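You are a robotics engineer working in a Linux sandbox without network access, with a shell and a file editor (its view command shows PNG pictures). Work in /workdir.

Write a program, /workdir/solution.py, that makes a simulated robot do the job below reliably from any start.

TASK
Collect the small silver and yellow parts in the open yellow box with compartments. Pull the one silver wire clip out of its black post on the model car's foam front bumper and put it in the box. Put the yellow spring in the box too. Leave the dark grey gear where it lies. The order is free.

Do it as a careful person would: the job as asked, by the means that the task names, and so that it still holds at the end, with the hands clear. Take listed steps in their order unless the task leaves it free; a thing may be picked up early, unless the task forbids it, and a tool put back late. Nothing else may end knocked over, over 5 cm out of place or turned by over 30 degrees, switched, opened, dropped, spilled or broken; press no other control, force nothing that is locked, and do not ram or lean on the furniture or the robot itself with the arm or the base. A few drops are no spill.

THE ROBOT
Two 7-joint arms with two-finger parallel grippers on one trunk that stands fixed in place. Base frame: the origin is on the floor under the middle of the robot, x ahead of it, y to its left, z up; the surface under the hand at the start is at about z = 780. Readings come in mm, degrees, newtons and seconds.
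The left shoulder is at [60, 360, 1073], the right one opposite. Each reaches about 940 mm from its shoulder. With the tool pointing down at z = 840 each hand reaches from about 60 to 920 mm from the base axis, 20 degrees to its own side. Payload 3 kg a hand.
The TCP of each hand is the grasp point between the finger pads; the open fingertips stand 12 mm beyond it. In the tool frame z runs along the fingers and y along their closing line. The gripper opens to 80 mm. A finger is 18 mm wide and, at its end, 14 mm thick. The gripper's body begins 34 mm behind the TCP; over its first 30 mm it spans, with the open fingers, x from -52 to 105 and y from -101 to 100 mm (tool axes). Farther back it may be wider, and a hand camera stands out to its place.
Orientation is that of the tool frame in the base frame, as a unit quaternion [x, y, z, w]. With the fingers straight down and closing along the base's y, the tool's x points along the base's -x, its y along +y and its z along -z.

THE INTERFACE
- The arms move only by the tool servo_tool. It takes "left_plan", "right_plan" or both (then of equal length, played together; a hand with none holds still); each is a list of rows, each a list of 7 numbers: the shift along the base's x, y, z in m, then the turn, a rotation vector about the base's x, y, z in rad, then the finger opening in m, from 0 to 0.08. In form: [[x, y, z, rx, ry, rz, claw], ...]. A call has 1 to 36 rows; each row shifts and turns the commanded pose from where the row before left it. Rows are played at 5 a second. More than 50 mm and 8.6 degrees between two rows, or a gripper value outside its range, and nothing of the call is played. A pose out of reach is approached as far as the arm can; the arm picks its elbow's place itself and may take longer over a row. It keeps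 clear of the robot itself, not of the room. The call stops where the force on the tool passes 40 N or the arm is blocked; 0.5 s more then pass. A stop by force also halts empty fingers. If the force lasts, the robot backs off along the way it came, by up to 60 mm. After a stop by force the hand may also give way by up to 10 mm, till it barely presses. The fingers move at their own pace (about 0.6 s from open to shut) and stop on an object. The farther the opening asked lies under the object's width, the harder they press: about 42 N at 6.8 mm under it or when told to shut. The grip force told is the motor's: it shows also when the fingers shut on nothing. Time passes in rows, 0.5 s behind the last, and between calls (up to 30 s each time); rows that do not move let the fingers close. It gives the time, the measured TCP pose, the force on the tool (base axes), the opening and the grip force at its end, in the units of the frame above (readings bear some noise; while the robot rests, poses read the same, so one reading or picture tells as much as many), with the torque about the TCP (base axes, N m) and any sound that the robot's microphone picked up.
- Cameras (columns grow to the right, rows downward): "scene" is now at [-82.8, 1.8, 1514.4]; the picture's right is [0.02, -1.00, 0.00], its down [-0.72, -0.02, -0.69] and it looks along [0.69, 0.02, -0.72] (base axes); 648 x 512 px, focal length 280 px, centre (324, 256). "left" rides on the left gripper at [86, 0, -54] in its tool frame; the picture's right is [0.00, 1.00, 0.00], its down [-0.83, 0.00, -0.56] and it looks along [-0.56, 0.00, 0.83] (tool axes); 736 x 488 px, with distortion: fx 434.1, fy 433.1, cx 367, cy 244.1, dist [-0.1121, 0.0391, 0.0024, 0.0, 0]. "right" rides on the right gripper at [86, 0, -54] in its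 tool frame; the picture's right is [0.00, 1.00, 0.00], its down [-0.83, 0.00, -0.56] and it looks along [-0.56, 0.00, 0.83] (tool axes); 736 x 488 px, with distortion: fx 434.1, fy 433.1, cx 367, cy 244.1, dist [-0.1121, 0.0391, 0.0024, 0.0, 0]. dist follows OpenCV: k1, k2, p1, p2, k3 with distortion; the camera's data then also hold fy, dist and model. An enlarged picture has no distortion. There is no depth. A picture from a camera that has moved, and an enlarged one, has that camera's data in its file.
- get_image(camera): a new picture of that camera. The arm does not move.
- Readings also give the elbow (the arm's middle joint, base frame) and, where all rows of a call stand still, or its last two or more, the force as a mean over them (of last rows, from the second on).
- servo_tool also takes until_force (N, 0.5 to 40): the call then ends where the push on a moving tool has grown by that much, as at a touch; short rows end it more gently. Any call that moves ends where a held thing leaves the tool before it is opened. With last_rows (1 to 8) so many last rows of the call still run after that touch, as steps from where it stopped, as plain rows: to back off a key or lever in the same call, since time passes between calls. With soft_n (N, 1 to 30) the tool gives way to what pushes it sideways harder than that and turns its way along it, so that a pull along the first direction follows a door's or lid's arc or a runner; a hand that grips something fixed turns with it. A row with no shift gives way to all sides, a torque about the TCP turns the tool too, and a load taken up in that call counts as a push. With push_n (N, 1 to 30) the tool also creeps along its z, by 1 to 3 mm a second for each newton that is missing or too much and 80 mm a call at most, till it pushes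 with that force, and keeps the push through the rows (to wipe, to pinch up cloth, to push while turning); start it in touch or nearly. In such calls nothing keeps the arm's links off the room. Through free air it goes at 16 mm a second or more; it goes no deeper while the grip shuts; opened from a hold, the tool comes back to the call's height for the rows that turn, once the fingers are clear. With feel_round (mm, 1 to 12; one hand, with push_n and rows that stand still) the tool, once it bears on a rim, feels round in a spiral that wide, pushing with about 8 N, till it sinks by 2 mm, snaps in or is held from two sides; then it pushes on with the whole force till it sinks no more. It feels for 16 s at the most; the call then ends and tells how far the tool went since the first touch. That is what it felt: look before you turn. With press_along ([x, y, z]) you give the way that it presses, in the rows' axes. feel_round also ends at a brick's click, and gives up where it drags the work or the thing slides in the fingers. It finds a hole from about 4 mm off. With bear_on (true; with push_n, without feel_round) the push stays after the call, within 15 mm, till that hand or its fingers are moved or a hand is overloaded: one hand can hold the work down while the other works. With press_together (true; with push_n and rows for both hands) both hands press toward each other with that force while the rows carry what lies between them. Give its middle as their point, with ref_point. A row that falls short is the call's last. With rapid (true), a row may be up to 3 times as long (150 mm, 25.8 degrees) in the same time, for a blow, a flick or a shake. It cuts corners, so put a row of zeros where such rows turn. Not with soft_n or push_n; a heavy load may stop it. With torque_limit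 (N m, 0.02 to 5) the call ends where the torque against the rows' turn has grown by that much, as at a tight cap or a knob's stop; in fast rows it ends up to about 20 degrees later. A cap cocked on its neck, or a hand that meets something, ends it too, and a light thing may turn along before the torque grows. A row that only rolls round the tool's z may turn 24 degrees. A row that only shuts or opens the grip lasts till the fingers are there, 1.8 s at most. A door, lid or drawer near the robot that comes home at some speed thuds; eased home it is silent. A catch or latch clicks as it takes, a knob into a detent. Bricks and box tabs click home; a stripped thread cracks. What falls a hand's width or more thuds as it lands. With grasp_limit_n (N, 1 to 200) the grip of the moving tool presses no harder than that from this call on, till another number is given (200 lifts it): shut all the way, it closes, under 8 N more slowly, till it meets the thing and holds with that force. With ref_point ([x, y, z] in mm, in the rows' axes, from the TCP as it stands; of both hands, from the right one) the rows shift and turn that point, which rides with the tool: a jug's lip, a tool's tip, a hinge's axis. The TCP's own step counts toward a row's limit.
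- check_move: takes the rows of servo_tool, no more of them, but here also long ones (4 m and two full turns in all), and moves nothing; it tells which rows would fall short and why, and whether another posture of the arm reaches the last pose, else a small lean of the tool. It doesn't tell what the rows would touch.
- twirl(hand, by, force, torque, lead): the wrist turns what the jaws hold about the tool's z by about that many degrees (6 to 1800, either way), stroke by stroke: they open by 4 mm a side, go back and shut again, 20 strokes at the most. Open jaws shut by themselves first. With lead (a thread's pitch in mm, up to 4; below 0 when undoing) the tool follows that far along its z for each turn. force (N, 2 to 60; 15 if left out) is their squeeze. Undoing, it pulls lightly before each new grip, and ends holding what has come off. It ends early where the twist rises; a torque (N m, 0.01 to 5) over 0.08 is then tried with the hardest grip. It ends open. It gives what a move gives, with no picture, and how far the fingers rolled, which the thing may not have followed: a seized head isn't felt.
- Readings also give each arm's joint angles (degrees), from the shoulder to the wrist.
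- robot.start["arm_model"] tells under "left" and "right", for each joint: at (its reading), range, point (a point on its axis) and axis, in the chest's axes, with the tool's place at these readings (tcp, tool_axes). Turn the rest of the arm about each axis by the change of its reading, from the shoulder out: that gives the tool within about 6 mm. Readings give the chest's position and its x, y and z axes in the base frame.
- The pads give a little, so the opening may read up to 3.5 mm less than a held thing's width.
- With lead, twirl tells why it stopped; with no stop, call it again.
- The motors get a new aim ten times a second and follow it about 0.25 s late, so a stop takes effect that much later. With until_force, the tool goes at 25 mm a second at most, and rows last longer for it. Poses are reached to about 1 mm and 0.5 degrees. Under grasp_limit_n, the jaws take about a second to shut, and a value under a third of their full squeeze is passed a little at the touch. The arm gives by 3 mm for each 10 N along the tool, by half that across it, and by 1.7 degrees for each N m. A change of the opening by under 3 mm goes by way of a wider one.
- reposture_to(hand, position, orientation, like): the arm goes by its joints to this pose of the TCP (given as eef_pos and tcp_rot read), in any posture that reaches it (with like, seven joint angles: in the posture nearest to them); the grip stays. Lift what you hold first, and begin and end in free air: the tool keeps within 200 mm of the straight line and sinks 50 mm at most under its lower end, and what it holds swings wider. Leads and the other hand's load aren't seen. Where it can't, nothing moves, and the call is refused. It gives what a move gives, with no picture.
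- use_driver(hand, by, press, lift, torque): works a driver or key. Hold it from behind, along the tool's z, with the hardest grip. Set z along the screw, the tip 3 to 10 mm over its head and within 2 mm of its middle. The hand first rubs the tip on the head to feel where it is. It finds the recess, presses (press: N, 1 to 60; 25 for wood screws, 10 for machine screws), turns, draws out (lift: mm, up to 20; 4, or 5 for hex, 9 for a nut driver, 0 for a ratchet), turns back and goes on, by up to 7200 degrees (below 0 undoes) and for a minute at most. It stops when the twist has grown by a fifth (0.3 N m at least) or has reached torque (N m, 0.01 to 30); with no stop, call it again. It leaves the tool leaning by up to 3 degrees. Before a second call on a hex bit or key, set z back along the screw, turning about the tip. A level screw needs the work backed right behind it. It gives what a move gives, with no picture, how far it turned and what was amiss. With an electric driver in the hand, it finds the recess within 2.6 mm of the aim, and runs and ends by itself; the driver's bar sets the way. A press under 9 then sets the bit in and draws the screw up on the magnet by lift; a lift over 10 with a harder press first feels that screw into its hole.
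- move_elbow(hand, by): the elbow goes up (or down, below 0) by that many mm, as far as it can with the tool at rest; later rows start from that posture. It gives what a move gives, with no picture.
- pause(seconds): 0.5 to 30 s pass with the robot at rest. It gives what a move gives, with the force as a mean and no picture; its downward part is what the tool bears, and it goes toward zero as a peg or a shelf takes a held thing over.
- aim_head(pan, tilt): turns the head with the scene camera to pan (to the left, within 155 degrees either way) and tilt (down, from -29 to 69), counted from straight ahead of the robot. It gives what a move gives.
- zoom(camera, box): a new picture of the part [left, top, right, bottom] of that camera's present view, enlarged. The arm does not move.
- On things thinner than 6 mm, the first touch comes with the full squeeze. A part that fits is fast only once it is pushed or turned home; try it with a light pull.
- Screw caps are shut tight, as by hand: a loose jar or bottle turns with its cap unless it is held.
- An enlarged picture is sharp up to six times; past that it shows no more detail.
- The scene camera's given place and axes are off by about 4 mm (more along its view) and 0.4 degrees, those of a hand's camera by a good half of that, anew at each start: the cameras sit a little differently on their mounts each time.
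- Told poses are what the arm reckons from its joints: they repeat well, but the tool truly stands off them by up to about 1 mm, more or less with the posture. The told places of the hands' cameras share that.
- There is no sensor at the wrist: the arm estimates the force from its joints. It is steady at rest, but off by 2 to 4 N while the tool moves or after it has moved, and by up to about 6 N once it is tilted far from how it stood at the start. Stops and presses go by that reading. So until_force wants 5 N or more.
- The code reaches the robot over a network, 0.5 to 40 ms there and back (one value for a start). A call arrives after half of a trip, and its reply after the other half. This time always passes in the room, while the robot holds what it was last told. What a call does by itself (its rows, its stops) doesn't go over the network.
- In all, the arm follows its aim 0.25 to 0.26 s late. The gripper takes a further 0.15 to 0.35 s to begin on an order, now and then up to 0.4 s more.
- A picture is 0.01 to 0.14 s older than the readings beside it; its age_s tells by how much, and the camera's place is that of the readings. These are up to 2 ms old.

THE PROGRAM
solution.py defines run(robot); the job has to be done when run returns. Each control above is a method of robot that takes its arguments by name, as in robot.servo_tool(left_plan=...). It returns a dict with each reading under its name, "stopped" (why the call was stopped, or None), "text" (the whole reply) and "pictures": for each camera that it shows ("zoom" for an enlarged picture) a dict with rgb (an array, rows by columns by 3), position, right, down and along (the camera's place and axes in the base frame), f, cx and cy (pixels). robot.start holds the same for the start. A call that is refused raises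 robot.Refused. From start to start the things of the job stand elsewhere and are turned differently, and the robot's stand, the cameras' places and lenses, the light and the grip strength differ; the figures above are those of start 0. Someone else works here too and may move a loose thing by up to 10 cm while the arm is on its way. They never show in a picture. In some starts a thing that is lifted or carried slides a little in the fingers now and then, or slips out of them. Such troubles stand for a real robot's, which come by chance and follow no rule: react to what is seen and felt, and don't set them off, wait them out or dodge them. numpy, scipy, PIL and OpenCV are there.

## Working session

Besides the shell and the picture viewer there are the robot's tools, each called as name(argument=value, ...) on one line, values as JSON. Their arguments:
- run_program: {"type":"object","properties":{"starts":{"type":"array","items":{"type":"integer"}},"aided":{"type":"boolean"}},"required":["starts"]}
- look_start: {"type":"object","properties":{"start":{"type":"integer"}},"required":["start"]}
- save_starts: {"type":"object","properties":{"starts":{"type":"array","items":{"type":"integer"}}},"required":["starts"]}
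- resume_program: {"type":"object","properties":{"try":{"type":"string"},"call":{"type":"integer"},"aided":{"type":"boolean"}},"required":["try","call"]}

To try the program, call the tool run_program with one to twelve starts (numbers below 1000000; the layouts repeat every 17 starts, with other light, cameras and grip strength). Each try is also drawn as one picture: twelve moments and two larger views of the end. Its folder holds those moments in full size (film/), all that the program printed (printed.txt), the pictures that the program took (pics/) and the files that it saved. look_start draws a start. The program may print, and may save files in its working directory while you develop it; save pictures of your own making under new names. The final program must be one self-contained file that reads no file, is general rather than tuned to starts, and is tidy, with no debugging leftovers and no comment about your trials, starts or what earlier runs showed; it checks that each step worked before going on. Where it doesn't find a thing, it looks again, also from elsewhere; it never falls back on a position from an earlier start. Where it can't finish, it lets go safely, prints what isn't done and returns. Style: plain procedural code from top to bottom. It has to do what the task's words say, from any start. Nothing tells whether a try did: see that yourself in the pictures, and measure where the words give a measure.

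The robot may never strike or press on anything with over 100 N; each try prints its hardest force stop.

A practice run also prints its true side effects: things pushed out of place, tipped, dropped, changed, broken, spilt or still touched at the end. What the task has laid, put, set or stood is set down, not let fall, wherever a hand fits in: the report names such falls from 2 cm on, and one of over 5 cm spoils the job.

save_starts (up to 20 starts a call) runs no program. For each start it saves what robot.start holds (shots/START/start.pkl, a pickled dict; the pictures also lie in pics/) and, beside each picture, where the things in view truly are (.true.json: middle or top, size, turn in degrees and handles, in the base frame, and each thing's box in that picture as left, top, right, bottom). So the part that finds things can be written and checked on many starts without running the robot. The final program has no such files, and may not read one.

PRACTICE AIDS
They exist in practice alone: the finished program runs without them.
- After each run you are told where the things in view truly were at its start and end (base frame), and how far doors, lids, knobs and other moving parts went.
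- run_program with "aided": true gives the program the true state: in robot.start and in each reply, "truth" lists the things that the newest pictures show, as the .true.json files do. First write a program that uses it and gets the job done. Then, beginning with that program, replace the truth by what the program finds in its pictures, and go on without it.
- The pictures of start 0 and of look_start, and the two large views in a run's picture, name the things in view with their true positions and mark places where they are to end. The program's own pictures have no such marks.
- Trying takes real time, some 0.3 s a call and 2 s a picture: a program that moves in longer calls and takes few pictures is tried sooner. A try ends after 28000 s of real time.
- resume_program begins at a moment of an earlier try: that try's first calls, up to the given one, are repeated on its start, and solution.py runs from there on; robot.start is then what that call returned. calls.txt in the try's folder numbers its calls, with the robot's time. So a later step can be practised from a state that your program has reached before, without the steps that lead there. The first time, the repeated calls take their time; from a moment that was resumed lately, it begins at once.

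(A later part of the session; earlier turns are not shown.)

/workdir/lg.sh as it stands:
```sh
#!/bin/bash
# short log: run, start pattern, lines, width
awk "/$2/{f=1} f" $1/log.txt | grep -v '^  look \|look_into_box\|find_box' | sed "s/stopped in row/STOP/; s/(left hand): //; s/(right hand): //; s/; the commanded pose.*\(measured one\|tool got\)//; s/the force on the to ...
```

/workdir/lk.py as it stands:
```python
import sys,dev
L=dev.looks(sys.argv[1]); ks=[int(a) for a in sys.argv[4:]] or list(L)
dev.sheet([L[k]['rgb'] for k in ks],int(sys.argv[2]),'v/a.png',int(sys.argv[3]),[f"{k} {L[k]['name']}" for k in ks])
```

run_program(starts=[17,18,19,20,21,22,23,24,25,26,27,28], aided=true)

```text
start 17: the program ran to its end; ended at 134 s after 105 calls; force stops 0; side effects: none; picture: runs/020_start17/film.png
truly, at the start (base frame, mm): front left body pad middle [740.0, 187.0, 922.0], turned to -0.0 degrees (shut -12.0, open 12.0); body clip middle [736.0, 187.0, 912.0], turned -90.0 degrees; parts tray middle [382.0, 7.0, 795.0], turned -89.0 degrees; shock spring middle [470.0, -110.0, 802.0], turned -90.0 degrees; rear left body pad middle [700.0, -284.0, 955.0], turned to -0.0 degrees (shut -12.0, open 12.0); rear left wheel middle [672.0, -226.0, 880.0], turned -90.0 degrees; rear left wheel hub middle [662.0, -226.0, 880.0], turned to 0.0 degrees (shut 0.0, open 360.0); rear left wheel nut middle [650.0, -226.0, 880.0], turned -90.0 degrees; rear left tyre warmer middle [671.0, -226.0, 879.0], turned -90.0 degrees; left battery strap middle [753.0, -115.0, 881.0], turned to -0.0 degrees (shut 0.0, open 100.0); battery pack middle [753.0, -120.0, 867.0], turned -90.0 degrees; black battery plug middle [738.0, -54.0, 888.0], turned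 -90.0 degrees; black battery lead middle [786.0, -31.0, 923.0]; right battery strap middle [833.0, -115.0, 881.0], turned to -0.0 degrees (shut 0.0, open 100.0); red battery lead middle [825.0, -43.0, 911.0]; red battery plug middle [818.0, -54.0, 888.0], turned -90.0 degrees
truly, at the end (base frame, mm): front left body pad middle [740.0, 187.0, 922.0], turned to 0.3 degrees (shut -12.0, open 12.0); body clip middle [352.0, -27.0, 785.0], turned -178.0 degrees; parts tray middle [382.0, 7.0, 795.0], turned -89.0 degrees; shock spring middle [401.0, 14.0, 806.0], turned -29.0 degrees; hex driver middle [647.0, -534.0, 792.0], turned 4.0 degrees; hex driver middle [650.0, -502.0, 792.0], turned 1.0 degrees; wheel wrench middle [610.0, -610.0, 793.0], turned -6.0 degrees; hex driver middle [653.0, -470.0, 792.0], turned -2.0 degrees; sponge middle [660.0, 510.0, 796.0]; microfibre cloth middle [411.0, 829.0, 783.0], its own corners [[234.0, 987.0, 783.0], [255.0, 664.0, 784.0], [578.0, 678.0, 783.0], [557.0, 1000.0, 785.0]], 100% lying open; pliers middle [661.0, -678.0, 788.0], turned 5.0 degrees; rear left body pad middle [700.0, -284.0, 955.0], turned to -0.0 degrees (shut -12.0, open 12.0)
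truly, parts that move: front left body pad turns from -12 (shut) to 12 (open) degrees: -0 at the start, -0 to 0.3 on the way, 0.3 at the end; rear left body pad turns from -12 (shut) to 12 (open) degrees: -0 at the start, -0 to -0 on the way, -0 at the end; rear left wheel hub turns from 0 (shut) to 360 (open) degrees: 0 at the start, 0 to 0 on the way, 0 at the end; left battery strap turns from 0 (shut) to 100 (open) degrees: -0 at the start, -0 to -0 on the way, -0 at the end; right battery strap turns from 0 (shut) to 100 (open) degrees: -0 at the start, -0 to -0 on the way, -0 at the end; front left wheel hub turns from 0 (shut) to 360 (open) degrees: -0 at the start, -0 to -0 on the way, -0 at the end; front left steering knuckle turns from -18 (shut) to 18 (open) degrees: 0 at the start, 0 to 0 on the way, 0 at the end; motor fan rotor turns from 0 (shut) to 360 (open) degrees: 0 at the start, 0 to 0 on the way, 0 at the end

start 18: the program ran to its end; ended at 206 s after 173 calls; force stops 0; side effects: none; picture: runs/020_start18/film.png
truly, at the start (base frame, mm): front left body pad middle [840.0, 87.0, 922.0], turned to -0.0 degrees (shut -12.0, open 12.0); body clip middle [836.0, 87.0, 912.0], turned -90.0 degrees; parts tray middle [479.0, 201.0, 795.0], turned 88.0 degrees; shock spring middle [570.0, -210.0, 802.0], turned -90.0 degrees; rear left wheel nut middle [750.0, -326.0, 880.0], turned -90.0 degrees; rear left wheel hub middle [761.0, -326.0, 880.0], turned to 0.0 degrees (shut 0.0, open 360.0); rear left wheel middle [772.0, -326.0, 880.0], turned -90.0 degrees; rear left tyre warmer middle [771.0, -326.0, 879.0], turned -90.0 degrees; pinion gear middle [510.0, -310.0, 787.0], turned -90.0 degrees; black battery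 plug middle [838.0, -154.0, 888.0], turned -90.0 degrees; left battery strap middle [853.0, -215.0, 881.0], turned to -0.0 degrees (shut 0.0, open 100.0); motor fan rotor middle [829.0, -100.0, 876.0], turned to 0.0 degrees (shut 0.0, open 360.0); front left wheel nut middle [750.0, 4.0, 880.0], turned -90.0 degrees; battery pack middle [853.0, -220.0, 867.0], turned -90.0 degrees; front left wheel hub middle [762.0, 4.0, 880.0], turned to -0.0 degrees (shut 0.0, open 360.0); socket screw middle [507.0, 172.0, 786.0], turned 154.0 degrees
truly, at the end (base frame, mm): body clip middle [518.0, 244.0, 788.0], turned 80.0 degrees; parts tray middle [479.0, 201.0, 795.0], turned 88.0 degrees; shock spring middle [511.0, 234.0, 797.0], turned 94.0 degrees; microfibre cloth middle [511.0, 729.0, 783.0], its own corners [[334.0, 887.0, 783.0], [355.0, 564.0, 784.0], [678.0, 578.0, 783.0], [657.0, 900.0, 785.0]], 100% lying open; pinion gear middle [510.0, -310.0, 787.0], turned -90.0 degrees; socket screw middle [431.0, 252.0, 786.0], turned 92.0 degrees; socket screw middle [489.0, 257.0, 786.0], turned 103.0 degrees; hex driver middle [750.0, -602.0, 792.0], turned 1.0 degrees; hex driver middle [753.0, -570.0, 792.0], turned -2.0 degrees; hex driver middle [747.0, -634.0, 792.0], turned 4.0 degrees
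truly, parts that move: front left body pad turns from -12 (shut) to 12 (open) degrees: -0 at the start, -0 to 2.6 on the way, 2.6 at the end; rear left wheel hub turns from 0 (shut) to 360 (open) degrees: 0 at the start, 0 to 0 on the way, 0 at the end; left battery strap turns from 0 (shut) to 100 (open) degrees: -0 at the start, -0 to -0 on the way, -0 at the end; motor fan rotor turns from 0 (shut) to 360 (open) degrees: 0 at the start, 0 to 0 on the way, -0 at the end; front left wheel hub turns from 0 (shut) to 360 (open) degrees: -0 at the start, -0 to -0 on the way, -0 at the end; front left steering knuckle turns from -18 (shut) to 18 (open) degrees: 0 at the start, 0 to 0 on the way, 0 at the end; middle body pad turns from -4 (shut) to 44 (open) degrees: -0 at the start, -0 to -0 on the way, -0 at the end; car power button slides from 0 (shut) to 2 (open) mm: -0 at the start, -0 to -0 on the way, -0 at the end

start 19: the program ran to its end; ended at 235 s after 345 calls; force stops 0; side effects: none; picture: runs/020_start19/film.png
truly, at the start (base frame, mm): front left body pad middle [790.0, 137.0, 922.0], turned to -0.0 degrees (shut -12.0, open 12.0); body clip middle [786.0, 137.0, 912.0], turned -90.0 degrees; parts tray middle [407.0, 228.0, 795.0], turned -42.0 degrees; shock spring middle [520.0, -160.0, 802.0], turned -90.0 degrees; rear left wheel nut middle [700.0, -276.0, 880.0], turned -90.0 degrees; rear left wheel hub middle [711.0, -276.0, 880.0], turned to 0.0 degrees (shut 0.0, open 360.0); rear left body pad middle [750.0, -334.0, 955.0], turned to -0.0 degrees (shut -12.0, open 12.0); rear left wheel middle [722.0, -276.0, 880.0], turned -90.0 degrees; rear left tyre warmer middle [721.0, -276.0, 879.0], turned -90.0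 degrees; front left wheel nut middle [700.0, 54.0, 880.0], turned -90.0 degrees; black battery plug middle [788.0, -104.0, 888.0], turned -90.0 degrees; front left wheel hub middle [712.0, 54.0, 880.0], turned to -0.0 degrees (shut 0.0, open 360.0); front left wheel middle [722.0, 54.0, 880.0], turned -90.0 degrees; motor fan rotor middle [779.0, -50.0, 876.0], turned to 0.0 degrees (shut 0.0, open 360.0); front left tyre warmer middle [722.0, 54.0, 879.0], turned -90.0 degrees; front left steering knuckle middle [732.0, 54.0, 882.0], turned to 0.0 degrees (shut -18.0, open 18.0)
truly, at the end (base frame, mm): front left body pad middle [790.0, 137.0, 922.0], turned to 1.7 degrees (shut -12.0, open 12.0); body clip middle [649.0, 396.0, 784.0], turned -118.0 degrees; parts tray middle [407.0, 228.0, 795.0], turned -42.0 degrees; shock spring middle [415.0, 247.0, 806.0], turned -72.0 degrees; microfibre cloth middle [461.0, 779.0, 783.0], its own corners [[284.0, 937.0, 783.0], [305.0, 614.0, 784.0], [628.0, 628.0, 783.0], [607.0, 950.0, 785.0]], 100% lying open; socket screw middle [385.0, 292.0, 786.0], turned 69.0 degrees; hex driver middle [697.0, -584.0, 792.0], turned 4.0 degrees; hex driver middle [700.0, -552.0, 792.0], turned 1.0 degrees; hex driver middle [703.0, -520.0, 792.0], turned -2.0 degrees; socket screw middle [438.0, 272.0, 786.0], turned 140.0 degrees; wheel wrench middle [660.0, -660.0, 793.0], turned -6.0 degrees; pinion gear middle [460.0, -260.0, 787.0], turned -90.0 degrees; socket screw middle [367.0, 224.0, 786.0], turned 24.0 degrees; sponge middle [710.0, 460.0, 796.0]
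truly, parts that move: front left body pad turns from -12 (shut) to 12 (open) degrees: -0 at the start, -0 to 2.4 on the way, 1.7 at the end; rear left wheel hub turns from 0 (shut) to 360 (open) degrees: 0 at the start, 0 to 0 on the way, 0 at the end; rear left body pad turns from -12 (shut) to 12 (open) degrees: -0 at the start, -0 to -0 on the way, -0 at the end; front left wheel hub turns from 0 (shut) to 360 (open) degrees: -0 at the start, -0 to -0 on the way, -0 at the end; motor fan rotor turns from 0 (shut) to 360 (open) degrees: 0 at the start, 0 to 0 on the way, -0 at the end; front left steering knuckle turns from -18 (shut) to 18 (open) degrees: 0 at the start, 0 to 0 on the way, 0 at the end; middle body pad turns from -4 (shut) to 44 (open) degrees: -0 at the start, -0 to -0 on the way, -0 at the end; car power button slides from 0 (shut) to 2 (open) mm: -0 at the start, -0 to -0 on the way, -0 at the end
Not done: the wire clip was not seen in the box.

start 20: the program ran to its end; ended at 132 s after 105 calls; force stops 0; side effects: none; picture: runs/020_start20/film.png
truly, at the start (base frame, mm): front left body pad middle [840.0, 137.0, 922.0], turned to -0.0 degrees (shut -12.0, open 12.0); body clip middle [836.0, 137.0, 912.0], turned -90.0 degrees; parts tray middle [416.0, -99.0, 795.0], turned -144.0 degrees; shock spring middle [570.0, -160.0, 802.0], turned -90.0 degrees; rear left body pad middle [800.0, -334.0, 955.0], turned to -0.0 degrees (shut -12.0, open 12.0); rear left wheel nut middle [750.0, -276.0, 880.0], turned -90.0 degrees; rear left wheel hub middle [761.0, -276.0, 880.0], turned to 0.0 degrees (shut 0.0, open 360.0); rear left wheel middle [772.0, -276.0, 880.0], turned -90.0 degrees; rear left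 tyre warmer middle [771.0, -276.0, 879.0], turned -90.0 degrees; pinion gear middle [510.0, -260.0, 787.0], turned -90.0 degrees; front left wheel nut middle [750.0, 54.0, 880.0], turned -90.0 degrees; front left wheel hub middle [762.0, 54.0, 880.0], turned to -0.0 degrees (shut 0.0, open 360.0); front left wheel middle [772.0, 54.0, 880.0], turned -90.0 degrees; dusting brush middle [780.0, 340.0, 791.0], turned -4.0 degrees; front left tyre warmer middle [772.0, 54.0, 879.0], turned -90.0 degrees; front left steering knuckle middle [782.0, 54.0, 882.0], turned to 0.0 degrees (shut -18.0, open 18.0)
truly, at the end (base frame, mm): front left body pad middle [840.0, 137.0, 922.0], turned to 0.7 degrees (shut -12.0, open 12.0); body clip middle [363.0, -100.0, 785.0], turned -145.0 degrees; parts tray middle [416.0, -99.0, 795.0], turned -144.0 degrees; shock spring middle [436.0, -115.0, 806.0], turned -84.0 degrees; microfibre cloth middle [511.0, 779.0, 783.0], its own corners [[334.0, 937.0, 783.0], [355.0, 614.0, 784.0], [678.0, 628.0, 783.0], [657.0, 950.0, 785.0]], 100% lying open; hex driver middle [747.0, -584.0, 792.0], turned 4.0 degrees; hex driver middle [750.0, -552.0, 792.0], turned 1.0 degrees; pinion gear middle [510.0, -260.0, 787.0], turned -90.0 degrees; hex driver middle [753.0, -520.0, 792.0], turned -2.0 degrees
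truly, parts that move: front left body pad turns from -12 (shut) to 12 (open) degrees: -0 at the start, -0 to 0.7 on the way, 0.7 at the end; rear left body pad turns from -12 (shut) to 12 (open) degrees: -0 at the start, -0 to -0 on the way, -0 at the end; rear left wheel hub turns from 0 (shut) to 360 (open) degrees: 0 at the start, 0 to 0 on the way, 0 at the end; front left wheel hub turns from 0 (shut) to 360 (open) degrees: -0 at the start, -0 to -0 on the way, -0 at the end; front left steering knuckle turns from -18 (shut) to 18 (open) degrees: 0 at the start, 0 to 0 on the way, 0 at the end; left battery strap turns from 0 (shut) to 100 (open) degrees: -0 at the start, -0 to -0 on the way, -0 at the end; motor fan rotor turns from 0 (shut) to 360 (open) degrees: 0 at the start, 0 to 0 on the way, 0 at the end; front right body pad turns from -12 (shut) to 12 (open) degrees: -0 at the start, -0 to -0 on the way, -0 at the end

start 21: the program ran to its end; ended at 136 s after 103 calls; force stops 0; side effects: none; picture: runs/020_start21/film.png
truly, at the start (base frame, mm): front left body pad middle [790.0, 187.0, 922.0], turned to -0.0 degrees (shut -12.0, open 12.0); body clip middle [786.0, 187.0, 912.0], turned -90.0 degrees; parts tray middle [344.0, -124.0, 795.0], turned -2.0 degrees; shock spring middle [520.0, -110.0, 802.0], turned -90.0 degrees; rear left body pad middle [750.0, -284.0, 955.0], turned to -0.0 degrees (shut -12.0, open 12.0); rear left wheel nut middle [700.0, -226.0, 880.0], turned -90.0 degrees; front left wheel nut middle [700.0, 104.0, 880.0], turned -90.0 degrees; rear left wheel hub middle [712.0, -226.0, 880.0], turned to 0.0 degrees (shut 0.0, open 360.0); rear left wheel middle [722.0, -226.0, 880.0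], turned -90.0 degrees; front left wheel hub middle [712.0, 104.0, 880.0], turned to -0.0 degrees (shut 0.0, open 360.0); rear left tyre warmer middle [721.0, -226.0, 879.0], turned -90.0 degrees; front left wheel middle [722.0, 104.0, 880.0], turned -90.0 degrees; front left tyre warmer middle [722.0, 104.0, 879.0], turned -90.0 degrees; front left steering knuckle middle [732.0, 104.0, 882.0], turned to 0.0 degrees (shut -18.0, open 18.0); leaf crumb middle [671.0, 200.0, 784.0], turned -112.0 degrees; dusting brush middle [730.0, 390.0, 791.0], turned -4.0 degrees
truly, at the end (base frame, mm): front left body pad middle [790.0, 187.0, 922.0], turned to -2.4 degrees (shut -12.0, open 12.0); body clip middle [387.0, -162.0, 785.0], turned 179.0 degrees; parts tray middle [344.0, -124.0, 795.0], turned -2.0 degrees; shock spring middle [337.0, -103.0, 806.0], turned -32.0 degrees; hex driver middle [697.0, -534.0, 792.0], turned 4.0 degrees; hex driver middle [700.0, -502.0, 792.0], turned 1.0 degrees; wheel wrench middle [660.0, -610.0, 793.0], turned -6.0 degrees; hex driver middle [703.0, -470.0, 792.0], turned -2.0 degrees; sponge middle [710.0, 510.0, 796.0]
truly, parts that move: front left body pad turns from -12 (shut) to 12 (open) degrees: -0 at the start, -2.4 to -0 on the way, -2.4 at the end; rear left body pad turns from -12 (shut) to 12 (open) degrees: -0 at the start, -0 to -0 on the way, -0 at the end; rear left wheel hub turns from 0 (shut) to 360 (open) degrees: 0 at the start, 0 to 0 on the way, 0 at the end; front left wheel hub turns from 0 (shut) to 360 (open) degrees: -0 at the start, -0 to -0 on the way, -0 at the end; front left steering knuckle turns from -18 (shut) to 18 (open) degrees: 0 at the start, 0 to 0 on the way, 0 at the end; left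 battery strap turns from 0 (shut) to 100 (open) degrees: -0 at the start, -0 to -0 on the way, -0 at the end; motor fan rotor turns from 0 (shut) to 360 (open) degrees: 0 at the start, 0 to 0 on the way, 0 at the end; middle body pad turns from -4 (shut) to 44 (open) degrees: -0 at the start, -0 to -0 on the way, -0 at the end

start 22: the program ran to its end; ended at 145 s after 106 calls; force stops 0; side effects: none; picture: runs/020_start22/film.png
truly, at the start (base frame, mm): front left body pad middle [790.0, 137.0, 922.0], turned to -0.0 degrees (shut -12.0, open 12.0); body clip middle [786.0, 137.0, 912.0], turned -90.0 degrees; parts tray middle [342.0, -80.0, 795.0], turned -154.0 degrees; shock spring middle [520.0, -160.0, 802.0], turned -90.0 degrees; rear left body pad middle [750.0, -334.0, 955.0], turned to -0.0 degrees (shut -12.0, open 12.0); rear left wheel nut middle [700.0, -276.0, 880.0], turned -90.0 degrees; rear left wheel hub middle [711.0, -276.0, 880.0], turned to 0.0 degrees (shut 0.0, open 360.0); rear left wheel middle [722.0, -276.0, 880.0], turned -90.0 degrees; rear left tyre warmer middle [721.0, -276.0, 879.0], turned -90.0 degrees; front left wheel nut middle [700.0, 54.0, 880.0], turned -90.0 degrees; front left wheel hub middle [712.0, 54.0, 880.0], turned to -0.0 degrees (shut 0.0, open 360.0); black battery plug middle [788.0, -104.0, 888.0], turned -90.0 degrees; front left wheel middle [722.0, 54.0, 880.0], turned -90.0 degrees; left battery strap middle [803.0, -165.0, 881.0], turned to -0.0 degrees (shut 0.0, open 100.0); front left tyre warmer middle [722.0, 54.0, 879.0], turned -90.0 degrees; pinion gear middle [460.0, -260.0, 787.0], turned -90.0 degrees
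truly, at the end (base frame, mm): front left body pad middle [790.0, 137.0, 922.0], turned to 4.5 degrees (shut -12.0, open 12.0); body clip middle [298.0, -69.0, 785.0], turned 114.0 degrees; parts tray middle [342.0, -80.0, 795.0], turned -154.0 degrees; shock spring middle [359.0, -99.0, 806.0], turned -5.0 degrees; microfibre cloth middle [461.0, 779.0, 783.0], its own corners [[284.0, 937.0, 783.0], [305.0, 614.0, 784.0], [628.0, 628.0, 783.0], [607.0, 950.0, 785.0]], 100% lying open; hex driver middle [697.0, -584.0, 792.0], turned 4.0 degrees; hex driver middle [700.0, -552.0, 792.0], turned 1.0 degrees; hex driver middle [703.0, -520.0, 792.0], turned -2.0 degrees; wheel wrench middle [660.0, -660.0, 793.0], turned -6.0 degrees; pinion gear middle [460.0, -260.0, 787.0], turned -90.0 degrees; sponge middle [710.0, 460.0, 796.0]
truly, parts that move: front left body pad turns from -12 (shut) to 12 (open) degrees: -0 at the start, -0 to 4.5 on the way, 4.5 at the end; rear left body pad turns from -12 (shut) to 12 (open) degrees: -0 at the start, -0 to -0 on the way, -0 at the end; rear left wheel hub turns from 0 (shut) to 360 (open) degrees: 0 at the start, 0 to 0 on the way, 0 at the end; front left wheel hub turns from 0 (shut) to 360 (open) degrees: -0 at the start, -0 to -0 on the way, -0 at the end; left battery strap turns from 0 (shut) to 100 (open) degrees: -0 at the start, -0 to -0 on the way, -0 at the end; motor fan rotor turns from 0 (shut) to 360 (open) degrees: 0 at the start, 0 to 0 on the way, -0 at the end; front left steering knuckle turns from -18 (shut) to 18 (open) degrees: 0 at the start, 0 to 0 on the way, 0 at the end; front right body pad turns from -12 (shut) to 12 (open) degrees: -0 at the start, -0 to -0 on the way, -0 at the end

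start 23: the program ran to its end; ended at 168 s after 133 calls; force stops 0; side effects: none; picture: runs/020_start23/film.png
truly, at the start (base frame, mm): front left body pad middle [790.0, 87.0, 922.0], turned to -0.0 degrees (shut -12.0, open 12.0); body clip middle [786.0, 87.0, 912.0], turned -90.0 degrees; parts tray middle [343.0, -147.0, 795.0], turned 38.0 degrees; shock spring middle [520.0, -210.0, 802.0], turned -90.0 degrees; rear left wheel nut middle [700.0, -326.0, 880.0], turned -90.0 degrees; rear left wheel hub middle [711.0, -326.0, 880.0], turned to 0.0 degrees (shut 0.0, open 360.0); rear left body pad middle [750.0, -384.0, 955.0], turned to -0.0 degrees (shut -12.0, open 12.0); rear left wheel middle [722.0, -326.0, 880.0], turned -90.0 degrees; rear left tyre warmer middle [721.0, -326.0, 879.0], turned -90.0 degrees; pinion gear middle [460.0, -310.0, 787.0], turned -90.0 degrees; black battery plug middle [788.0, -154.0, 888.0], turned -90.0 degrees; left battery strap middle [803.0, -215.0, 881.0], turned to -0.0 degrees (shut 0.0, open 100.0); dry grass stalk middle [647.0, -398.0, 784.0], turned -112.0 degrees; battery pack middle [803.0, -220.0, 867.0], turned -90.0 degrees; front left wheel nut middle [700.0, 4.0, 880.0], turned -90.0 degrees; leaf crumb middle [715.0, -296.0, 784.0], turned -112.0 degrees
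truly, at the end (base frame, mm): front left body pad middle [790.0, 87.0, 922.0], turned to -0.5 degrees (shut -12.0, open 12.0); body clip middle [402.0, -148.0, 785.0], turned -140.0 degrees; parts tray middle [343.0, -147.0, 795.0], turned 38.0 degrees; shock spring middle [388.0, -149.0, 797.0], turned -131.0 degrees; microfibre cloth middle [461.0, 729.0, 783.0], its own corners [[284.0, 887.0, 783.0], [305.0, 564.0, 784.0], [628.0, 578.0, 783.0], [607.0, 900.0, 785.0]], 100% lying open; pinion gear middle [460.0, -310.0, 787.0], turned -90.0 degrees; hex driver middle [703.0, -570.0, 792.0], turned -2.0 degrees; hex driver middle [700.0, -602.0, 792.0], turned 1.0 degrees; hex driver middle [697.0, -634.0, 792.0], turned 4.0 degrees; wheel wrench middle [660.0, -710.0, 793.0], turned -6.0 degrees; rear left wheel nut middle [700.0, -326.0, 880.0], turned -90.0 degrees
truly, parts that move: front left body pad turns from -12 (shut) to 12 (open) degrees: -0 at the start, -0.5 to -0 on the way, -0.5 at the end; rear left wheel hub turns from 0 (shut) to 360 (open) degrees: 0 at the start, 0 to 0 on the way, 0 at the end; rear left body pad turns from -12 (shut) to 12 (open) degrees: -0 at the start, -0 to -0 on the way, -0 at the end; left battery strap turns from 0 (shut) to 100 (open) degrees: -0 at the start, -0 to -0 on the way, -0 at the end; front left wheel hub turns from 0 (shut) to 360 (open) degrees: -0 at the start, -0 to -0 on the way, -0 at the end; front left steering knuckle turns from -18 (shut) to 18 (open) degrees: 0 at the start, 0 to 0 on the way, 0 at the end; motor fan rotor turns from 0 (shut) to 360 (open) degrees: 0 at the start, 0 to 0 on the way, -0 at the end; front right body pad turns from -12 (shut) to 12 (open) degrees: -0 at the start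, -0 to -0 on the way, -0 at the end

start 24: the program ran to its end; ended at 132 s after 105 calls; force stops 0; side effects: none; picture: runs/020_start24/film.png
truly, at the start (base frame, mm): front left body pad middle [790.0, 137.0, 922.0], turned to -0.0 degrees (shut -12.0, open 12.0); parts tray middle [471.0, 72.0, 795.0], turned -14.0 degrees; shock spring middle [520.0, -160.0, 802.0], turned -90.0 degrees; rear left wheel nut middle [700.0, -276.0, 880.0], turned -90.0 degrees; rear left wheel hub middle [711.0, -276.0, 880.0], turned to 0.0 degrees (shut 0.0, open 360.0); rear left wheel middle [722.0, -276.0, 880.0], turned -90.0 degrees; rear left tyre warmer middle [721.0, -276.0, 879.0], turned -90.0 degrees; left battery strap middle [803.0, -165.0, 881.0], turned to -0.0 degrees (shut 0.0, open 100.0); black battery plug middle [788.0, -104.0, 888.0], turned -90.0 degrees; battery pack middle [803.0, -170.0, 867.0], turned -90.0 degrees; black battery lead middle [836.0, -81.0, 923.0]; motor fan rotor middle [779.0, -50.0, 876.0], turned to 0.0 degrees (shut 0.0, open 360.0); pinion gear middle [460.0, -260.0, 787.0], turned -90.0 degrees; leaf crumb middle [715.0, -246.0, 784.0], turned -112.0 degrees; dry grass stalk middle [647.0, -348.0, 784.0], turned -112.0 degrees; leaf crumb middle [721.0, -287.0, 784.0], turned -112.0 degrees
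truly, at the end (base frame, mm): front left body pad middle [790.0, 137.0, 922.0], turned to -0.4 degrees (shut -12.0, open 12.0); body clip middle [507.0, 22.0, 785.0], turned 173.0 degrees; parts tray middle [471.0, 72.0, 795.0], turned -14.0 degrees; shock spring middle [470.0, 98.0, 806.0], turned -44.0 degrees; microfibre cloth middle [461.0, 779.0, 783.0], its own corners [[284.0, 937.0, 783.0], [305.0, 614.0, 784.0], [628.0, 628.0, 783.0], [607.0, 950.0, 785.0]], 100% lying open; hex driver middle [697.0, -584.0, 792.0], turned 4.0 degrees; hex driver middle [700.0, -552.0, 792.0], turned 1.0 degrees; hex driver middle [703.0, -520.0, 792.0], turned -2.0 degrees; wheel wrench middle [660.0, -660.0, 793.0], turned -6.0 degrees; pinion gear middle [460.0, -260.0, 787.0], turned -90.0 degrees; sponge middle [710.0, 460.0, 796.0]
truly, parts that move: front left body pad turns from -12 (shut) to 12 (open) degrees: -0 at the start, -0.4 to -0 on the way, -0.4 at the end; rear left wheel hub turns from 0 (shut) to 360 (open) degrees: 0 at the start, 0 to 0 on the way, 0 at the end; left battery strap turns from 0 (shut) to 100 (open) degrees: -0 at the start, -0 to -0 on the way, -0 at the end; motor fan rotor turns from 0 (shut) to 360 (open) degrees: 0 at the start, 0 to 0 on the way, -0 at the end; front left wheel hub turns from 0 (shut) to 360 (open) degrees: -0 at the start, -0 to -0 on the way, -0 at the end; front left steering knuckle turns from -18 (shut) to 18 (open) degrees: 0 at the start, 0 to 0 on the way, 0 at the end; front right body pad turns from -12 (shut) to 12 (open) degrees: -0 at the start, -0 to -0 on the way, -0 at the end; front right steering knuckle turns from -18 (shut) to 18 (open) degrees: -0 at the start, -0 to -0 on the way, -0 at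 the end

start 25: the program ran to its end; ended at 205 s after 170 calls; force stops 0; side effects: none; picture: runs/020_start25/film.png
truly, at the start (base frame, mm): front left body pad middle [790.0, 137.0, 922.0], turned to -0.0 degrees (shut -12.0, open 12.0); body clip middle [786.0, 137.0, 912.0], turned -90.0 degrees; parts tray middle [351.0, 63.0, 795.0], turned -159.0 degrees; shock spring middle [520.0, -160.0, 802.0], turned -90.0 degrees; rear left wheel nut middle [700.0, -276.0, 880.0], turned -90.0 degrees; rear left body pad middle [750.0, -334.0, 955.0], turned to -0.0 degrees (shut -12.0, open 12.0); rear left wheel hub middle [711.0, -276.0, 880.0], turned to 0.0 degrees (shut 0.0, open 360.0); rear left wheel middle [722.0, -276.0, 880.0], turned -90.0 degrees; rear left tyre warmer middle [721.0, -276.0, 879.0], turned -90.0 degrees; black battery plug middle [788.0, -104.0, 888.0], turned -90.0 degrees; left battery strap middle [803.0, -165.0, 881.0], turned to -0.0 degrees (shut 0.0, open 100.0); black battery lead middle [836.0, -81.0, 923.0]; motor fan rotor middle [779.0, -50.0, 876.0], turned to 0.0 degrees (shut 0.0, open 360.0); battery pack middle [803.0, -170.0, 867.0], turned -90.0 degrees; front left wheel nut middle [700.0, 54.0, 880.0], turned -90.0 degrees; front left wheel hub middle [712.0, 54.0, 880.0], turned to -0.0 degrees (shut 0.0, open 360.0)
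truly, at the end (base frame, mm): front left body pad middle [790.0, 137.0, 922.0], turned to -4.7 degrees (shut -12.0, open 12.0); body clip middle [304.0, 84.0, 788.0], turned 21.0 degrees; parts tray middle [351.0, 63.0, 795.0], turned -159.0 degrees; shock spring middle [365.0, 44.0, 806.0], turned -9.0 degrees; microfibre cloth middle [461.0, 779.0, 783.0], its own corners [[284.0, 937.0, 783.0], [305.0, 614.0, 784.0], [628.0, 628.0, 783.0], [607.0, 950.0, 785.0]], 100% lying open; hex driver middle [697.0, -584.0, 792.0], turned 4.0 degrees; hex driver middle [700.0, -552.0, 792.0], turned 1.0 degrees; hex driver middle [703.0, -520.0, 792.0], turned -2.0 degrees; wheel wrench middle [660.0, -660.0, 793.0], turned -6.0 degrees; pinion gear middle [460.0, -260.0, 787.0], turned -90.0 degrees; sponge middle [710.0, 460.0, 796.0]
truly, parts that move: front left body pad turns from -12 (shut) to 12 (open) degrees: -0 at the start, -4.7 to -0 on the way, -4.7 at the end; rear left body pad turns from -12 (shut) to 12 (open) degrees: -0 at the start, -0 to -0 on the way, -0 at the end; rear left wheel hub turns from 0 (shut) to 360 (open) degrees: 0 at the start, 0 to 0 on the way, 0 at the end; left battery strap turns from 0 (shut) to 100 (open) degrees: -0 at the start, -0 to -0 on the way, -0 at the end; motor fan rotor turns from 0 (shut) to 360 (open) degrees: 0 at the start, 0 to 0 on the way, -0 at the end; front left wheel hub turns from 0 (shut) to 360 (open) degrees: -0 at the start, -0 to -0 on the way, -0 at the end; front left steering knuckle turns from -18 (shut) to 18 (open) degrees: 0 at the start, 0 to 0 on the way, 0 at the end; middle body pad turns from -4 (shut) to 44 (open) degrees: -0 at the start, -0 to -0 on the way, -0 at the end

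start 26: the program ran to its end; ended at 126 s after 103 calls; force stops 0; side effects: none; picture: runs/020_start26/film.png
truly, at the start (base frame, mm): front left body pad middle [740.0, 187.0, 922.0], turned to -0.0 degrees (shut -12.0, open 12.0); body clip middle [736.0, 187.0, 912.0], turned -90.0 degrees; parts tray middle [389.0, 305.0, 795.0], turned -29.0 degrees; shock spring middle [470.0, -110.0, 802.0], turned -90.0 degrees; front left wheel nut middle [650.0, 104.0, 880.0], turned -90.0 degrees; front left wheel hub middle [662.0, 104.0, 880.0], turned to -0.0 degrees (shut 0.0, open 360.0); front left wheel middle [672.0, 104.0, 880.0], turned -90.0 degrees; front left tyre warmer middle [672.0, 104.0, 879.0], turned -90.0 degrees; front left steering knuckle middle [682.0, 104.0, 882.0], turned to 0.0 degrees (shut -18.0, open 18.0); motor fan rotor middle [729.0, 0.0, 876.0], turned to 0.0 degrees (shut 0.0, open 360.0); black battery plug middle [738.0, -54.0, 888.0], turned -90.0 degrees; rear left wheel nut middle [650.0, -226.0, 880.0], turned -90.0 degrees; black battery lead middle [786.0, -31.0, 923.0]; rear left wheel hub middle [662.0, -226.0, 880.0], turned to 0.0 degrees (shut 0.0, open 360.0); rear left wheel middle [672.0, -226.0, 880.0], turned -90.0 degrees; left battery strap middle [753.0, -115.0, 881.0], turned to -0.0 degrees (shut 0.0, open 100.0)
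truly, at the end (base frame, mm): front left body pad middle [740.0, 187.0, 922.0], turned to 1.5 degrees (shut -12.0, open 12.0); body clip middle [410.0, 251.0, 785.0], turned 150.0 degrees; parts tray middle [389.0, 305.0, 795.0], turned -29.0 degrees; shock spring middle [393.0, 326.0, 806.0], turned -71.0 degrees; socket screw middle [354.0, 362.0, 786.0], turned 82.0 degrees; socket screw middle [409.0, 355.0, 786.0], turned 152.0 degrees; hex driver middle [647.0, -534.0, 792.0], turned 4.0 degrees; hex driver middle [650.0, -502.0, 792.0], turned 1.0 degrees; wheel wrench middle [610.0, -610.0, 793.0], turned -6.0 degrees; hex driver middle [653.0, -470.0, 792.0], turned -2.0 degrees; socket screw middle [457.0, 324.0, 786.0], turned -25.0 degrees; socket screw middle [351.0, 293.0, 786.0], turned 37.0 degrees; microfibre cloth middle [411.0, 829.0, 783.0], its own corners [[234.0, 987.0, 783.0], [255.0, 664.0, 784.0], [578.0, 678.0, 783.0], [557.0, 1000.0, 785.0]], 100% lying open; sponge middle [660.0, 510.0, 796.0]; socket screw middle [405.0, 284.0, 786.0], turned 132.0 degrees; socket screw middle [434.0, 271.0, 786.0], turned -14.0 degrees
truly, parts that move: front left body pad turns from -12 (shut) to 12 (open) degrees: -0 at the start, -0 to 1.5 on the way, 1.5 at the end; front left wheel hub turns from 0 (shut) to 360 (open) degrees: -0 at the start, -0 to -0 on the way, -0 at the end; front left steering knuckle turns from -18 (shut) to 18 (open) degrees: 0 at the start, 0 to 0 on the way, 0 at the end; motor fan rotor turns from 0 (shut) to 360 (open) degrees: 0 at the start, 0 to 0 on the way, 0 at the end; rear left wheel hub turns from 0 (shut) to 360 (open) degrees: 0 at the start, 0 to 0 on the way, 0 at the end; left battery strap turns from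 0 (shut) to 100 (open) degrees: -0 at the start, -0 to -0 on the way, -0 at the end; rear left body pad turns from -12 (shut) to 12 (open) degrees: -0 at the start, -0 to -0 on the way, -0 at the end; middle body pad turns from -4 (shut) to 44 (open) degrees: -0 at the start, -0 to -0 on the way, -0 at the end

start 27: the program ran to its end; ended at 126 s after 103 calls; force stops 0; side effects: none; picture: runs/020_start27/film.png
truly, at the start (base frame, mm): front left body pad middle [790.0, 87.0, 922.0], turned to -0.0 degrees (shut -12.0, open 12.0); body clip middle [786.0, 87.0, 912.0], turned -90.0 degrees; parts tray middle [391.0, 5.0, 795.0], turned 128.0 degrees; shock spring middle [520.0, -210.0, 802.0], turned -90.0 degrees; rear left body pad middle [750.0, -384.0, 955.0], turned to -0.0 degrees (shut -12.0, open 12.0); rear left wheel nut middle [700.0, -326.0, 880.0], turned -90.0 degrees; rear left wheel hub middle [711.0, -326.0, 880.0], turned to 0.0 degrees (shut 0.0, open 360.0); rear left wheel middle [722.0, -326.0, 880.0], turned -90.0 degrees; rear left tyre warmer middle [721.0, -326.0, 879.0], turned -90.0 degrees; black battery plug middle [788.0, -154.0, 888.0], turned -90.0 degrees; left battery strap middle [803.0, -215.0, 881.0], turned to -0.0 degrees (shut 0.0, open 100.0); black battery lead middle [836.0, -131.0, 923.0]; battery pack middle [803.0, -220.0, 867.0], turned -90.0 degrees; motor fan rotor middle [779.0, -100.0, 876.0], turned to 0.0 degrees (shut 0.0, open 360.0); red battery lead middle [875.0, -143.0, 911.0]; front left wheel nut middle [700.0, 4.0, 880.0], turned -90.0 degrees
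truly, at the end (base frame, mm): front left body pad middle [790.0, 87.0, 922.0], turned to -1.4 degrees (shut -12.0, open 12.0); body clip middle [396.0, 46.0, 785.0], turned -135.0 degrees; parts tray middle [391.0, 5.0, 795.0], turned 128.0 degrees; shock spring middle [376.0, -15.0, 806.0], turned -72.0 degrees; microfibre cloth middle [461.0, 729.0, 783.0], its own corners [[284.0, 887.0, 783.0], [305.0, 564.0, 784.0], [628.0, 578.0, 783.0], [607.0, 900.0, 785.0]], 100% lying open; pinion gear middle [460.0, -310.0, 787.0], turned -90.0 degrees; hex driver middle [703.0, -570.0, 792.0], turned -2.0 degrees; hex driver middle [700.0, -602.0, 792.0], turned 1.0 degrees; hex driver middle [697.0, -634.0, 792.0], turned 4.0 degrees; wheel wrench middle [660.0, -710.0, 793.0], turned -6.0 degrees; rear left wheel nut middle [700.0, -326.0, 880.0], turned -90.0 degrees
truly, parts that move: front left body pad turns from -12 (shut) to 12 (open) degrees: -0 at the start, -1.4 to -0 on the way, -1.4 at the end; rear left body pad turns from -12 (shut) to 12 (open) degrees: -0 at the start, -0 to -0 on the way, -0 at the end; rear left wheel hub turns from 0 (shut) to 360 (open) degrees: 0 at the start, 0 to 0 on the way, 0 at the end; left battery strap turns from 0 (shut) to 100 (open) degrees: -0 at the start, -0 to -0 on the way, -0 at the end; motor fan rotor turns from 0 (shut) to 360 (open) degrees: 0 at the start, 0 to 0 on the way, 0 at the end; front left wheel hub turns from 0 (shut) to 360 (open) degrees: -0 at the start, -0 to -0 on the way, -0 at the end; front left steering knuckle turns from -18 (shut) to 18 (open) degrees: 0 at the start, 0 to 0 on the way, 0 at the end; middle body pad turns from -4 (shut) to 44 (open) degrees: -0 at the start, -0 to -0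 on the way, -0 at the end

start 28: the program ran to its end; ended at 192 s after 189 calls; force stops 0; side effects: none; picture: runs/020_start28/film.png
truly, at the start (base frame, mm): front left body pad middle [790.0, 137.0, 922.0], turned to -0.0 degrees (shut -12.0, open 12.0); body clip middle [786.0, 137.0, 912.0], turned -90.0 degrees; parts tray middle [408.0, 225.0, 795.0], turned -19.0 degrees; shock spring middle [520.0, -160.0, 802.0], turned -90.0 degrees; rear left wheel nut middle [700.0, -276.0, 880.0], turned -90.0 degrees; rear left wheel hub middle [711.0, -276.0, 880.0], turned to 0.0 degrees (shut 0.0, open 360.0); rear left body pad middle [750.0, -334.0, 955.0], turned to -0.0 degrees (shut -12.0, open 12.0); rear left wheel middle [722.0, -276.0, 880.0], turned -90.0 degrees; rear left tyre warmer middle [721.0, -276.0, 879.0], turned -90.0 degrees; black battery plug middle [788.0, -104.0, 888.0], turned -90.0 degrees; left battery strap middle [803.0, -165.0, 881.0], turned to -0.0 degrees (shut 0.0, open 100.0); black battery lead middle [836.0, -81.0, 923.0]; battery pack middle [803.0, -170.0, 867.0], turned -90.0 degrees; motor fan rotor middle [779.0, -50.0, 876.0], turned to 0.0 degrees (shut 0.0, open 360.0); front left wheel nut middle [700.0, 54.0, 880.0], turned -90.0 degrees; front left wheel hub middle [712.0, 54.0, 880.0], turned to -0.0 degrees (shut 0.0, open 360.0)
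truly, at the end (base frame, mm): front left body pad middle [790.0, 137.0, 922.0], turned to -6.8 degrees (shut -12.0, open 12.0); body clip middle [449.0, 181.0, 788.0], turned 34.0 degrees; parts tray middle [408.0, 225.0, 795.0], turned -19.0 degrees; shock spring middle [408.0, 246.0, 806.0], turned -78.0 degrees; microfibre cloth middle [461.0, 779.0, 783.0], its own corners [[284.0, 937.0, 783.0], [305.0, 614.0, 784.0], [628.0, 628.0, 783.0], [607.0, 950.0, 785.0]], 100% lying open; hex driver middle [697.0, -584.0, 792.0], turned 4.0 degrees; hex driver middle [700.0, -552.0, 792.0], turned 1.0 degrees; hex driver middle [703.0, -520.0, 792.0], turned -2.0 degrees; socket screw middle [419.0, 277.0, 786.0], turned 163.0 degrees; socket screw middle [362.0, 275.0, 786.0], turned 93.0 degrees; wheel wrench middle [660.0, -660.0, 793.0], turned -6.0 degrees; pinion gear middle [460.0, -260.0, 787.0], turned -90.0 degrees; socket screw middle [471.0, 256.0, 786.0], turned -14.0 degrees; sponge middle [710.0, 460.0, 796.0]
truly, parts that move: front left body pad turns from -12 (shut) to 12 (open) degrees: -0 at the start, -6.8 to -0 on the way, -6.8 at the end; rear left wheel hub turns from 0 (shut) to 360 (open) degrees: 0 at the start, 0 to 0 on the way, 0 at the end; rear left body pad turns from -12 (shut) to 12 (open) degrees: -0 at the start, -0 to -0 on the way, -0 at the end; left battery strap turns from 0 (shut) to 100 (open) degrees: -0 at the start, -0 to -0 on the way, -0 at the end; motor fan rotor turns from 0 (shut) to 360 (open) degrees: 0 at the start, 0 to 0 on the way, 0 at the end; front left wheel hub turns from 0 (shut) to 360 (open) degrees: -0 at the start, -0 to -0 on the way, -0 at the end; front left steering knuckle turns from -18 (shut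) to 18 (open) degrees: 0 at the start, 0 to 0 on the way, 0 at the end; middle body pad turns from -4 (shut) to 44 (open) degrees: -0 at the start, -0 to -0 on the way, -0 at the end
```

```bash
cd /workdir && for s in 18 19 25 28; do echo "=== $s"; grep -n 'left the\|leaves\|slip\|thud\|held' runs/020_start$s/log.txt | cut -c1-330; done; echo; ./lg.sh runs/020_start19 'fit_loop' 22 250;  grep 'match_clip' runs/020_start19/log.txt | cut -c1-140 | sort | uniq | awk -F'[(,]' '$2>0.33' | head -20
```

```text
=== 18
31:#31 t42.3 l n9 [734.6, 188.0, 923.5] F [-1.5, -0.7, -0.4] w 0.0 29.6 q7 20.5 stopped in row 9 (left hand): the held thing left the tool; the commanded pose is now the measured one ['heard: thud'] {'body clip': ([733.0, 213.0, 787.0], 144.0, 112, [778.0, 796.0])}
120:#112 t128.7 r n4 [569.5, -209.6, 875.1] F [1.3, 1.4, 0.0] w 0.0 20.8 q7 1.0 stopped in row 4 (right hand): the held thing left the tool; the commanded pose is now the measured one  {'shock spring': ([571.0, -247.0, 790.0], 179.0, 90, [775.0, 806.0])}
=== 19
32:#32 t42.7 l n6 [598.0, 242.7, 889.9] F [2.2, 0.6, -2.0] w 0.0 28.4 q7 23.0 stopped in row 6 (left hand): the held thing left the tool; the commanded pose is now the measured one ['heard: thud'] {'body clip': ([647.0, 396.0, 783.0], -117.0, 90, [778.0, 788.0])}
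=== 25
35:#34 t49.8 l n32 [419.4, 145.1, 876.2] F [-0.3, 0.1, -0.1] w 1.0 0.9 q7 -75.0 stopped in row 20 (left hand): the held thing left the tool; the commanded pose is now the measured one ['heard: thud'] {'body clip': ([500.0, 29.0, 784.0], 57.0, 111, [775.0, 793.0])}
=== 28
35:#34 t48.1 l n22 [448.3, 193.2, 875.8] F [-1.0, -0.6, 0.8] w 0.0 1.2 q7 -80.6 stopped in row 21 (left hand): the held thing left the tool; the commanded pose is now the measured one  {'body clip': ([449.0, 181.0, 788.0], 34.0, 112, [779.0, 797.0])}

 fit_loop -> [776. 137.5 912.1] 2.6s
#24 t28.0 l n1 [763.5, 137.6, 949.8] F [0.5, 0.3, -0.5] w 24.1 0.1 q7 25.8 
#25 t29.9 l n7 [769.6, 138.0, 917.1] F [2.7, 1.9, -0.2] w 24.1 0.1 q7 27.0 
#26 t32.8 l n5 [769.4, 137.7, 917.2] F [3.1, -0.2, -0.4] w 8.6 20.9 q7 26.9 {body clip: ([786.0, 137.0, 912.0], -90.0, 90, [908.0, 916.0])}
#27 t34.3 l n5 [761.5, 138.2, 916.8] F [3.2, 2.1, -1.1] w 8.6 21.5 q7 26.9 [heard: pop] {body clip: ([778.0, 138.0, 912.0], -91.0, 91, [908.0, 916.0])}
#28 t35.9 l n5 [752.5, 138.4, 916.6] F [2.0, 1.3, -0.3] w 8.6 21.2 q7 27.3 {body clip: ([769.0, 138.0, 912.0], -91.0, 92, [908.0, 916.0])}
#29 t37.4 l n5 [744.8, 138.0, 917.0] F [2.9, 1.4, -0.8] w 8.6 20.6 q7 28.1 {body clip: ([761.0, 137.0, 912.0], -91.0, 92, [908.0, 917.0])}
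#30 t38.9 l n5 [736.1, 138.1, 917.0] F [2.3, 2.2, 0.6] w 8.6 21.1 q7 28.5 {body clip: ([752.0, 138.0, 912.0], -91.0, 92, [908.0, 916.0])}
#31 t41.2 l n9 [681.0, 243.0, 921.7] F [1.0, -0.4, -1.2] w 8.6 20.6 q7 18.9 {body clip: ([697.0, 243.0, 917.0], -91.0, 92, [913.0, 921.0])}
#32 t42.7 l n6 [598.0, 242.7, 889.9] F [2.2, 0.6, -2.0] w 0.0 28.4 q7 23.0 STOP 6 the held thing left the tool [heard: thud] {body clip: ([647.0, 396.0, 783.0], -117.0, 90, [778.0, 788.0])}
 pull_clip -> True 32.0s
#34 t45.3 l n10 [444.9, 215.7, 994.1] F [0.7, -1.8, -0.3] w 0.0 0.0 q7 -0.4 {body clip: ([649.0, 396.0, 784.0], -118.0, 112, [775.0, 793.0])}
 match_clip -> [(0.32, ([419.5, 205.5]), (132.0)), (0.31, ([386.7, 299.9]), (258.0)), (0.28, ([477.1, 234.7]), (312.0))] 0.9s
 clip_in_box -> False 0.9s
#38 t48.4 l n2 [479.1, 218.3, 994.8] F [-2.5, -1.6, 0.7] w 0.0 0.1 q7 0.9 
 match_clip -> [(0.38, ([385.6, 292.8]), (240.0)), (0.33, ([420.8, 202. ]), (132.0)), (0.29, ([437.2, 270.8]), (312.0))] 0.8s
 match_clip -> [(0.53, ([384. , 287.6]), (78.0))] 0.1s
 clip_in_box -> False 5.2s
#44 t53.3 l n6 [636.5, 235.4, 991.4] F [-1.1, -0.6, 1.0] w 0.0 0.1 q7 3.7 
 match_clip -> [(0.36, ([695.2, 335.1]), (6.0)), (0.35, ([662. , 333.1]), (180.0)), (0.29, ([542. , 175.1]), (258.0))] 0.8s
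 clip_on_bench -> None 0.8s
#48 t56.8 l n6 [475.9, 232.2, 991.9] F [1.6, -0.8, 1.1] w 0.0 0.0 q7 0.3 
  match_clip -> [(0.36, ([695.2, 335.1]), (6.0)), (0.35, ([662. , 333.1]), (180.0)), (0.29, ([542. , 175.1]), (258.0))] 0.8s
  match_clip -> [(0.38, ([385.6, 292.8]), (240.0)), (0.33, ([420.8, 202. ]), (132.0)), (0.29, ([437.2, 270.8]), (312.0))] 0.8s
  match_clip -> [(0.38, ([794.8, 325.9]), (12.0)), (0.38, ([689.2, 335.1]), (174.0)), (0.36, ([667.2, 335.9]), (192.0))] 1.0s
  match_clip -> [(0.43, ([649.6, 397.1]), (150.0)), (0.36, ([625.6, 339.1]), (300.0)), (0.32, ([687.6, 353.9]), (342.0))] 0.8s
  match_clip -> [(0.43, ([790.8, 318.7]), (0.0))] 0.1s
  match_clip -> [(0.44, ([648.4, 397.9]), (150.0))] 0.1s
  match_clip -> [(0.53, ([384. , 287.6]), (78.0))] 0.1s
  match_clip -> [(0.58, ([829.6, 141. ]), (288.0))] 0.1s
  match_clip -> [(0.58, ([830.4, 137.8]), (288.0))] 0.1s
  match_clip -> [(0.58, ([830.4, 140.6]), (288.0)), (0.44, ([781.2, 140.6]), (288.0)), (0.34, ([735.2, 176.2]), (216.0))] 1.4s
  match_clip -> [(0.59, ([829.6, 139. ]), (288.0))] 0.1s
  match_clip -> [(0.59, ([830. , 138.6]), (288.0))] 0.1s
  match_clip -> [(0.59, ([830., 139.]), (288.0))] 0.1s
  match_clip -> [(0.59, ([830.4, 137.8]), (288.0))] 0.1s
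  match_clip -> [(0.59, ([830.8, 136.2]), (288.0)), (0.46, ([781.6, 141.4]), (282.0)), (0.27, ([733.2, 175.4]), (216.0))] 1.0s
  match_clip -> [(0.59, ([830.8, 137. ]), (288.0)), (0.46, ([781.6, 141.4]), (282.0)), (0.29, ([734. , 175.8]), (216.0))] 1.3s
  match_clip -> [(0.59, ([830.8, 138.6]), (288.0)), (0.49, ([782., 141.]), (282.0)), (0.4, ([802.4, 136.2]), (282.0))] 1.5s
  match_clip -> [(0.59, ([848.4, 143.8]), (258.0)), (0.47, ([781.6, 142.6]), (282.0)), (0.28, ([735.2, 176.2]), (216.0))] 0.9s
  match_clip -> [(0.6, ([830. , 137.8]), (288.0))] 0.2s
  match_clip -> [(0.6, ([830. , 138.2]), (288.0))] 0.1s
```

```bash
cd /workdir && grep -n -B2 -A0 '0.44, (\[648\|0.6, (\[830. , 137.8\|0.53, (\[384' runs/020_start19/log.txt | grep look | head; grep -n -B3 '0.43, (\[649.6' runs/020_start19/log.txt | grep look
```

```text
45-  look left 42
63-  look left 60
140-  look left 140
61-  look left 58
```

```bash
cd /workdir && python3 lk.py runs/020_start19 2 640 58 60 140 42
```

```text
(no output)
```

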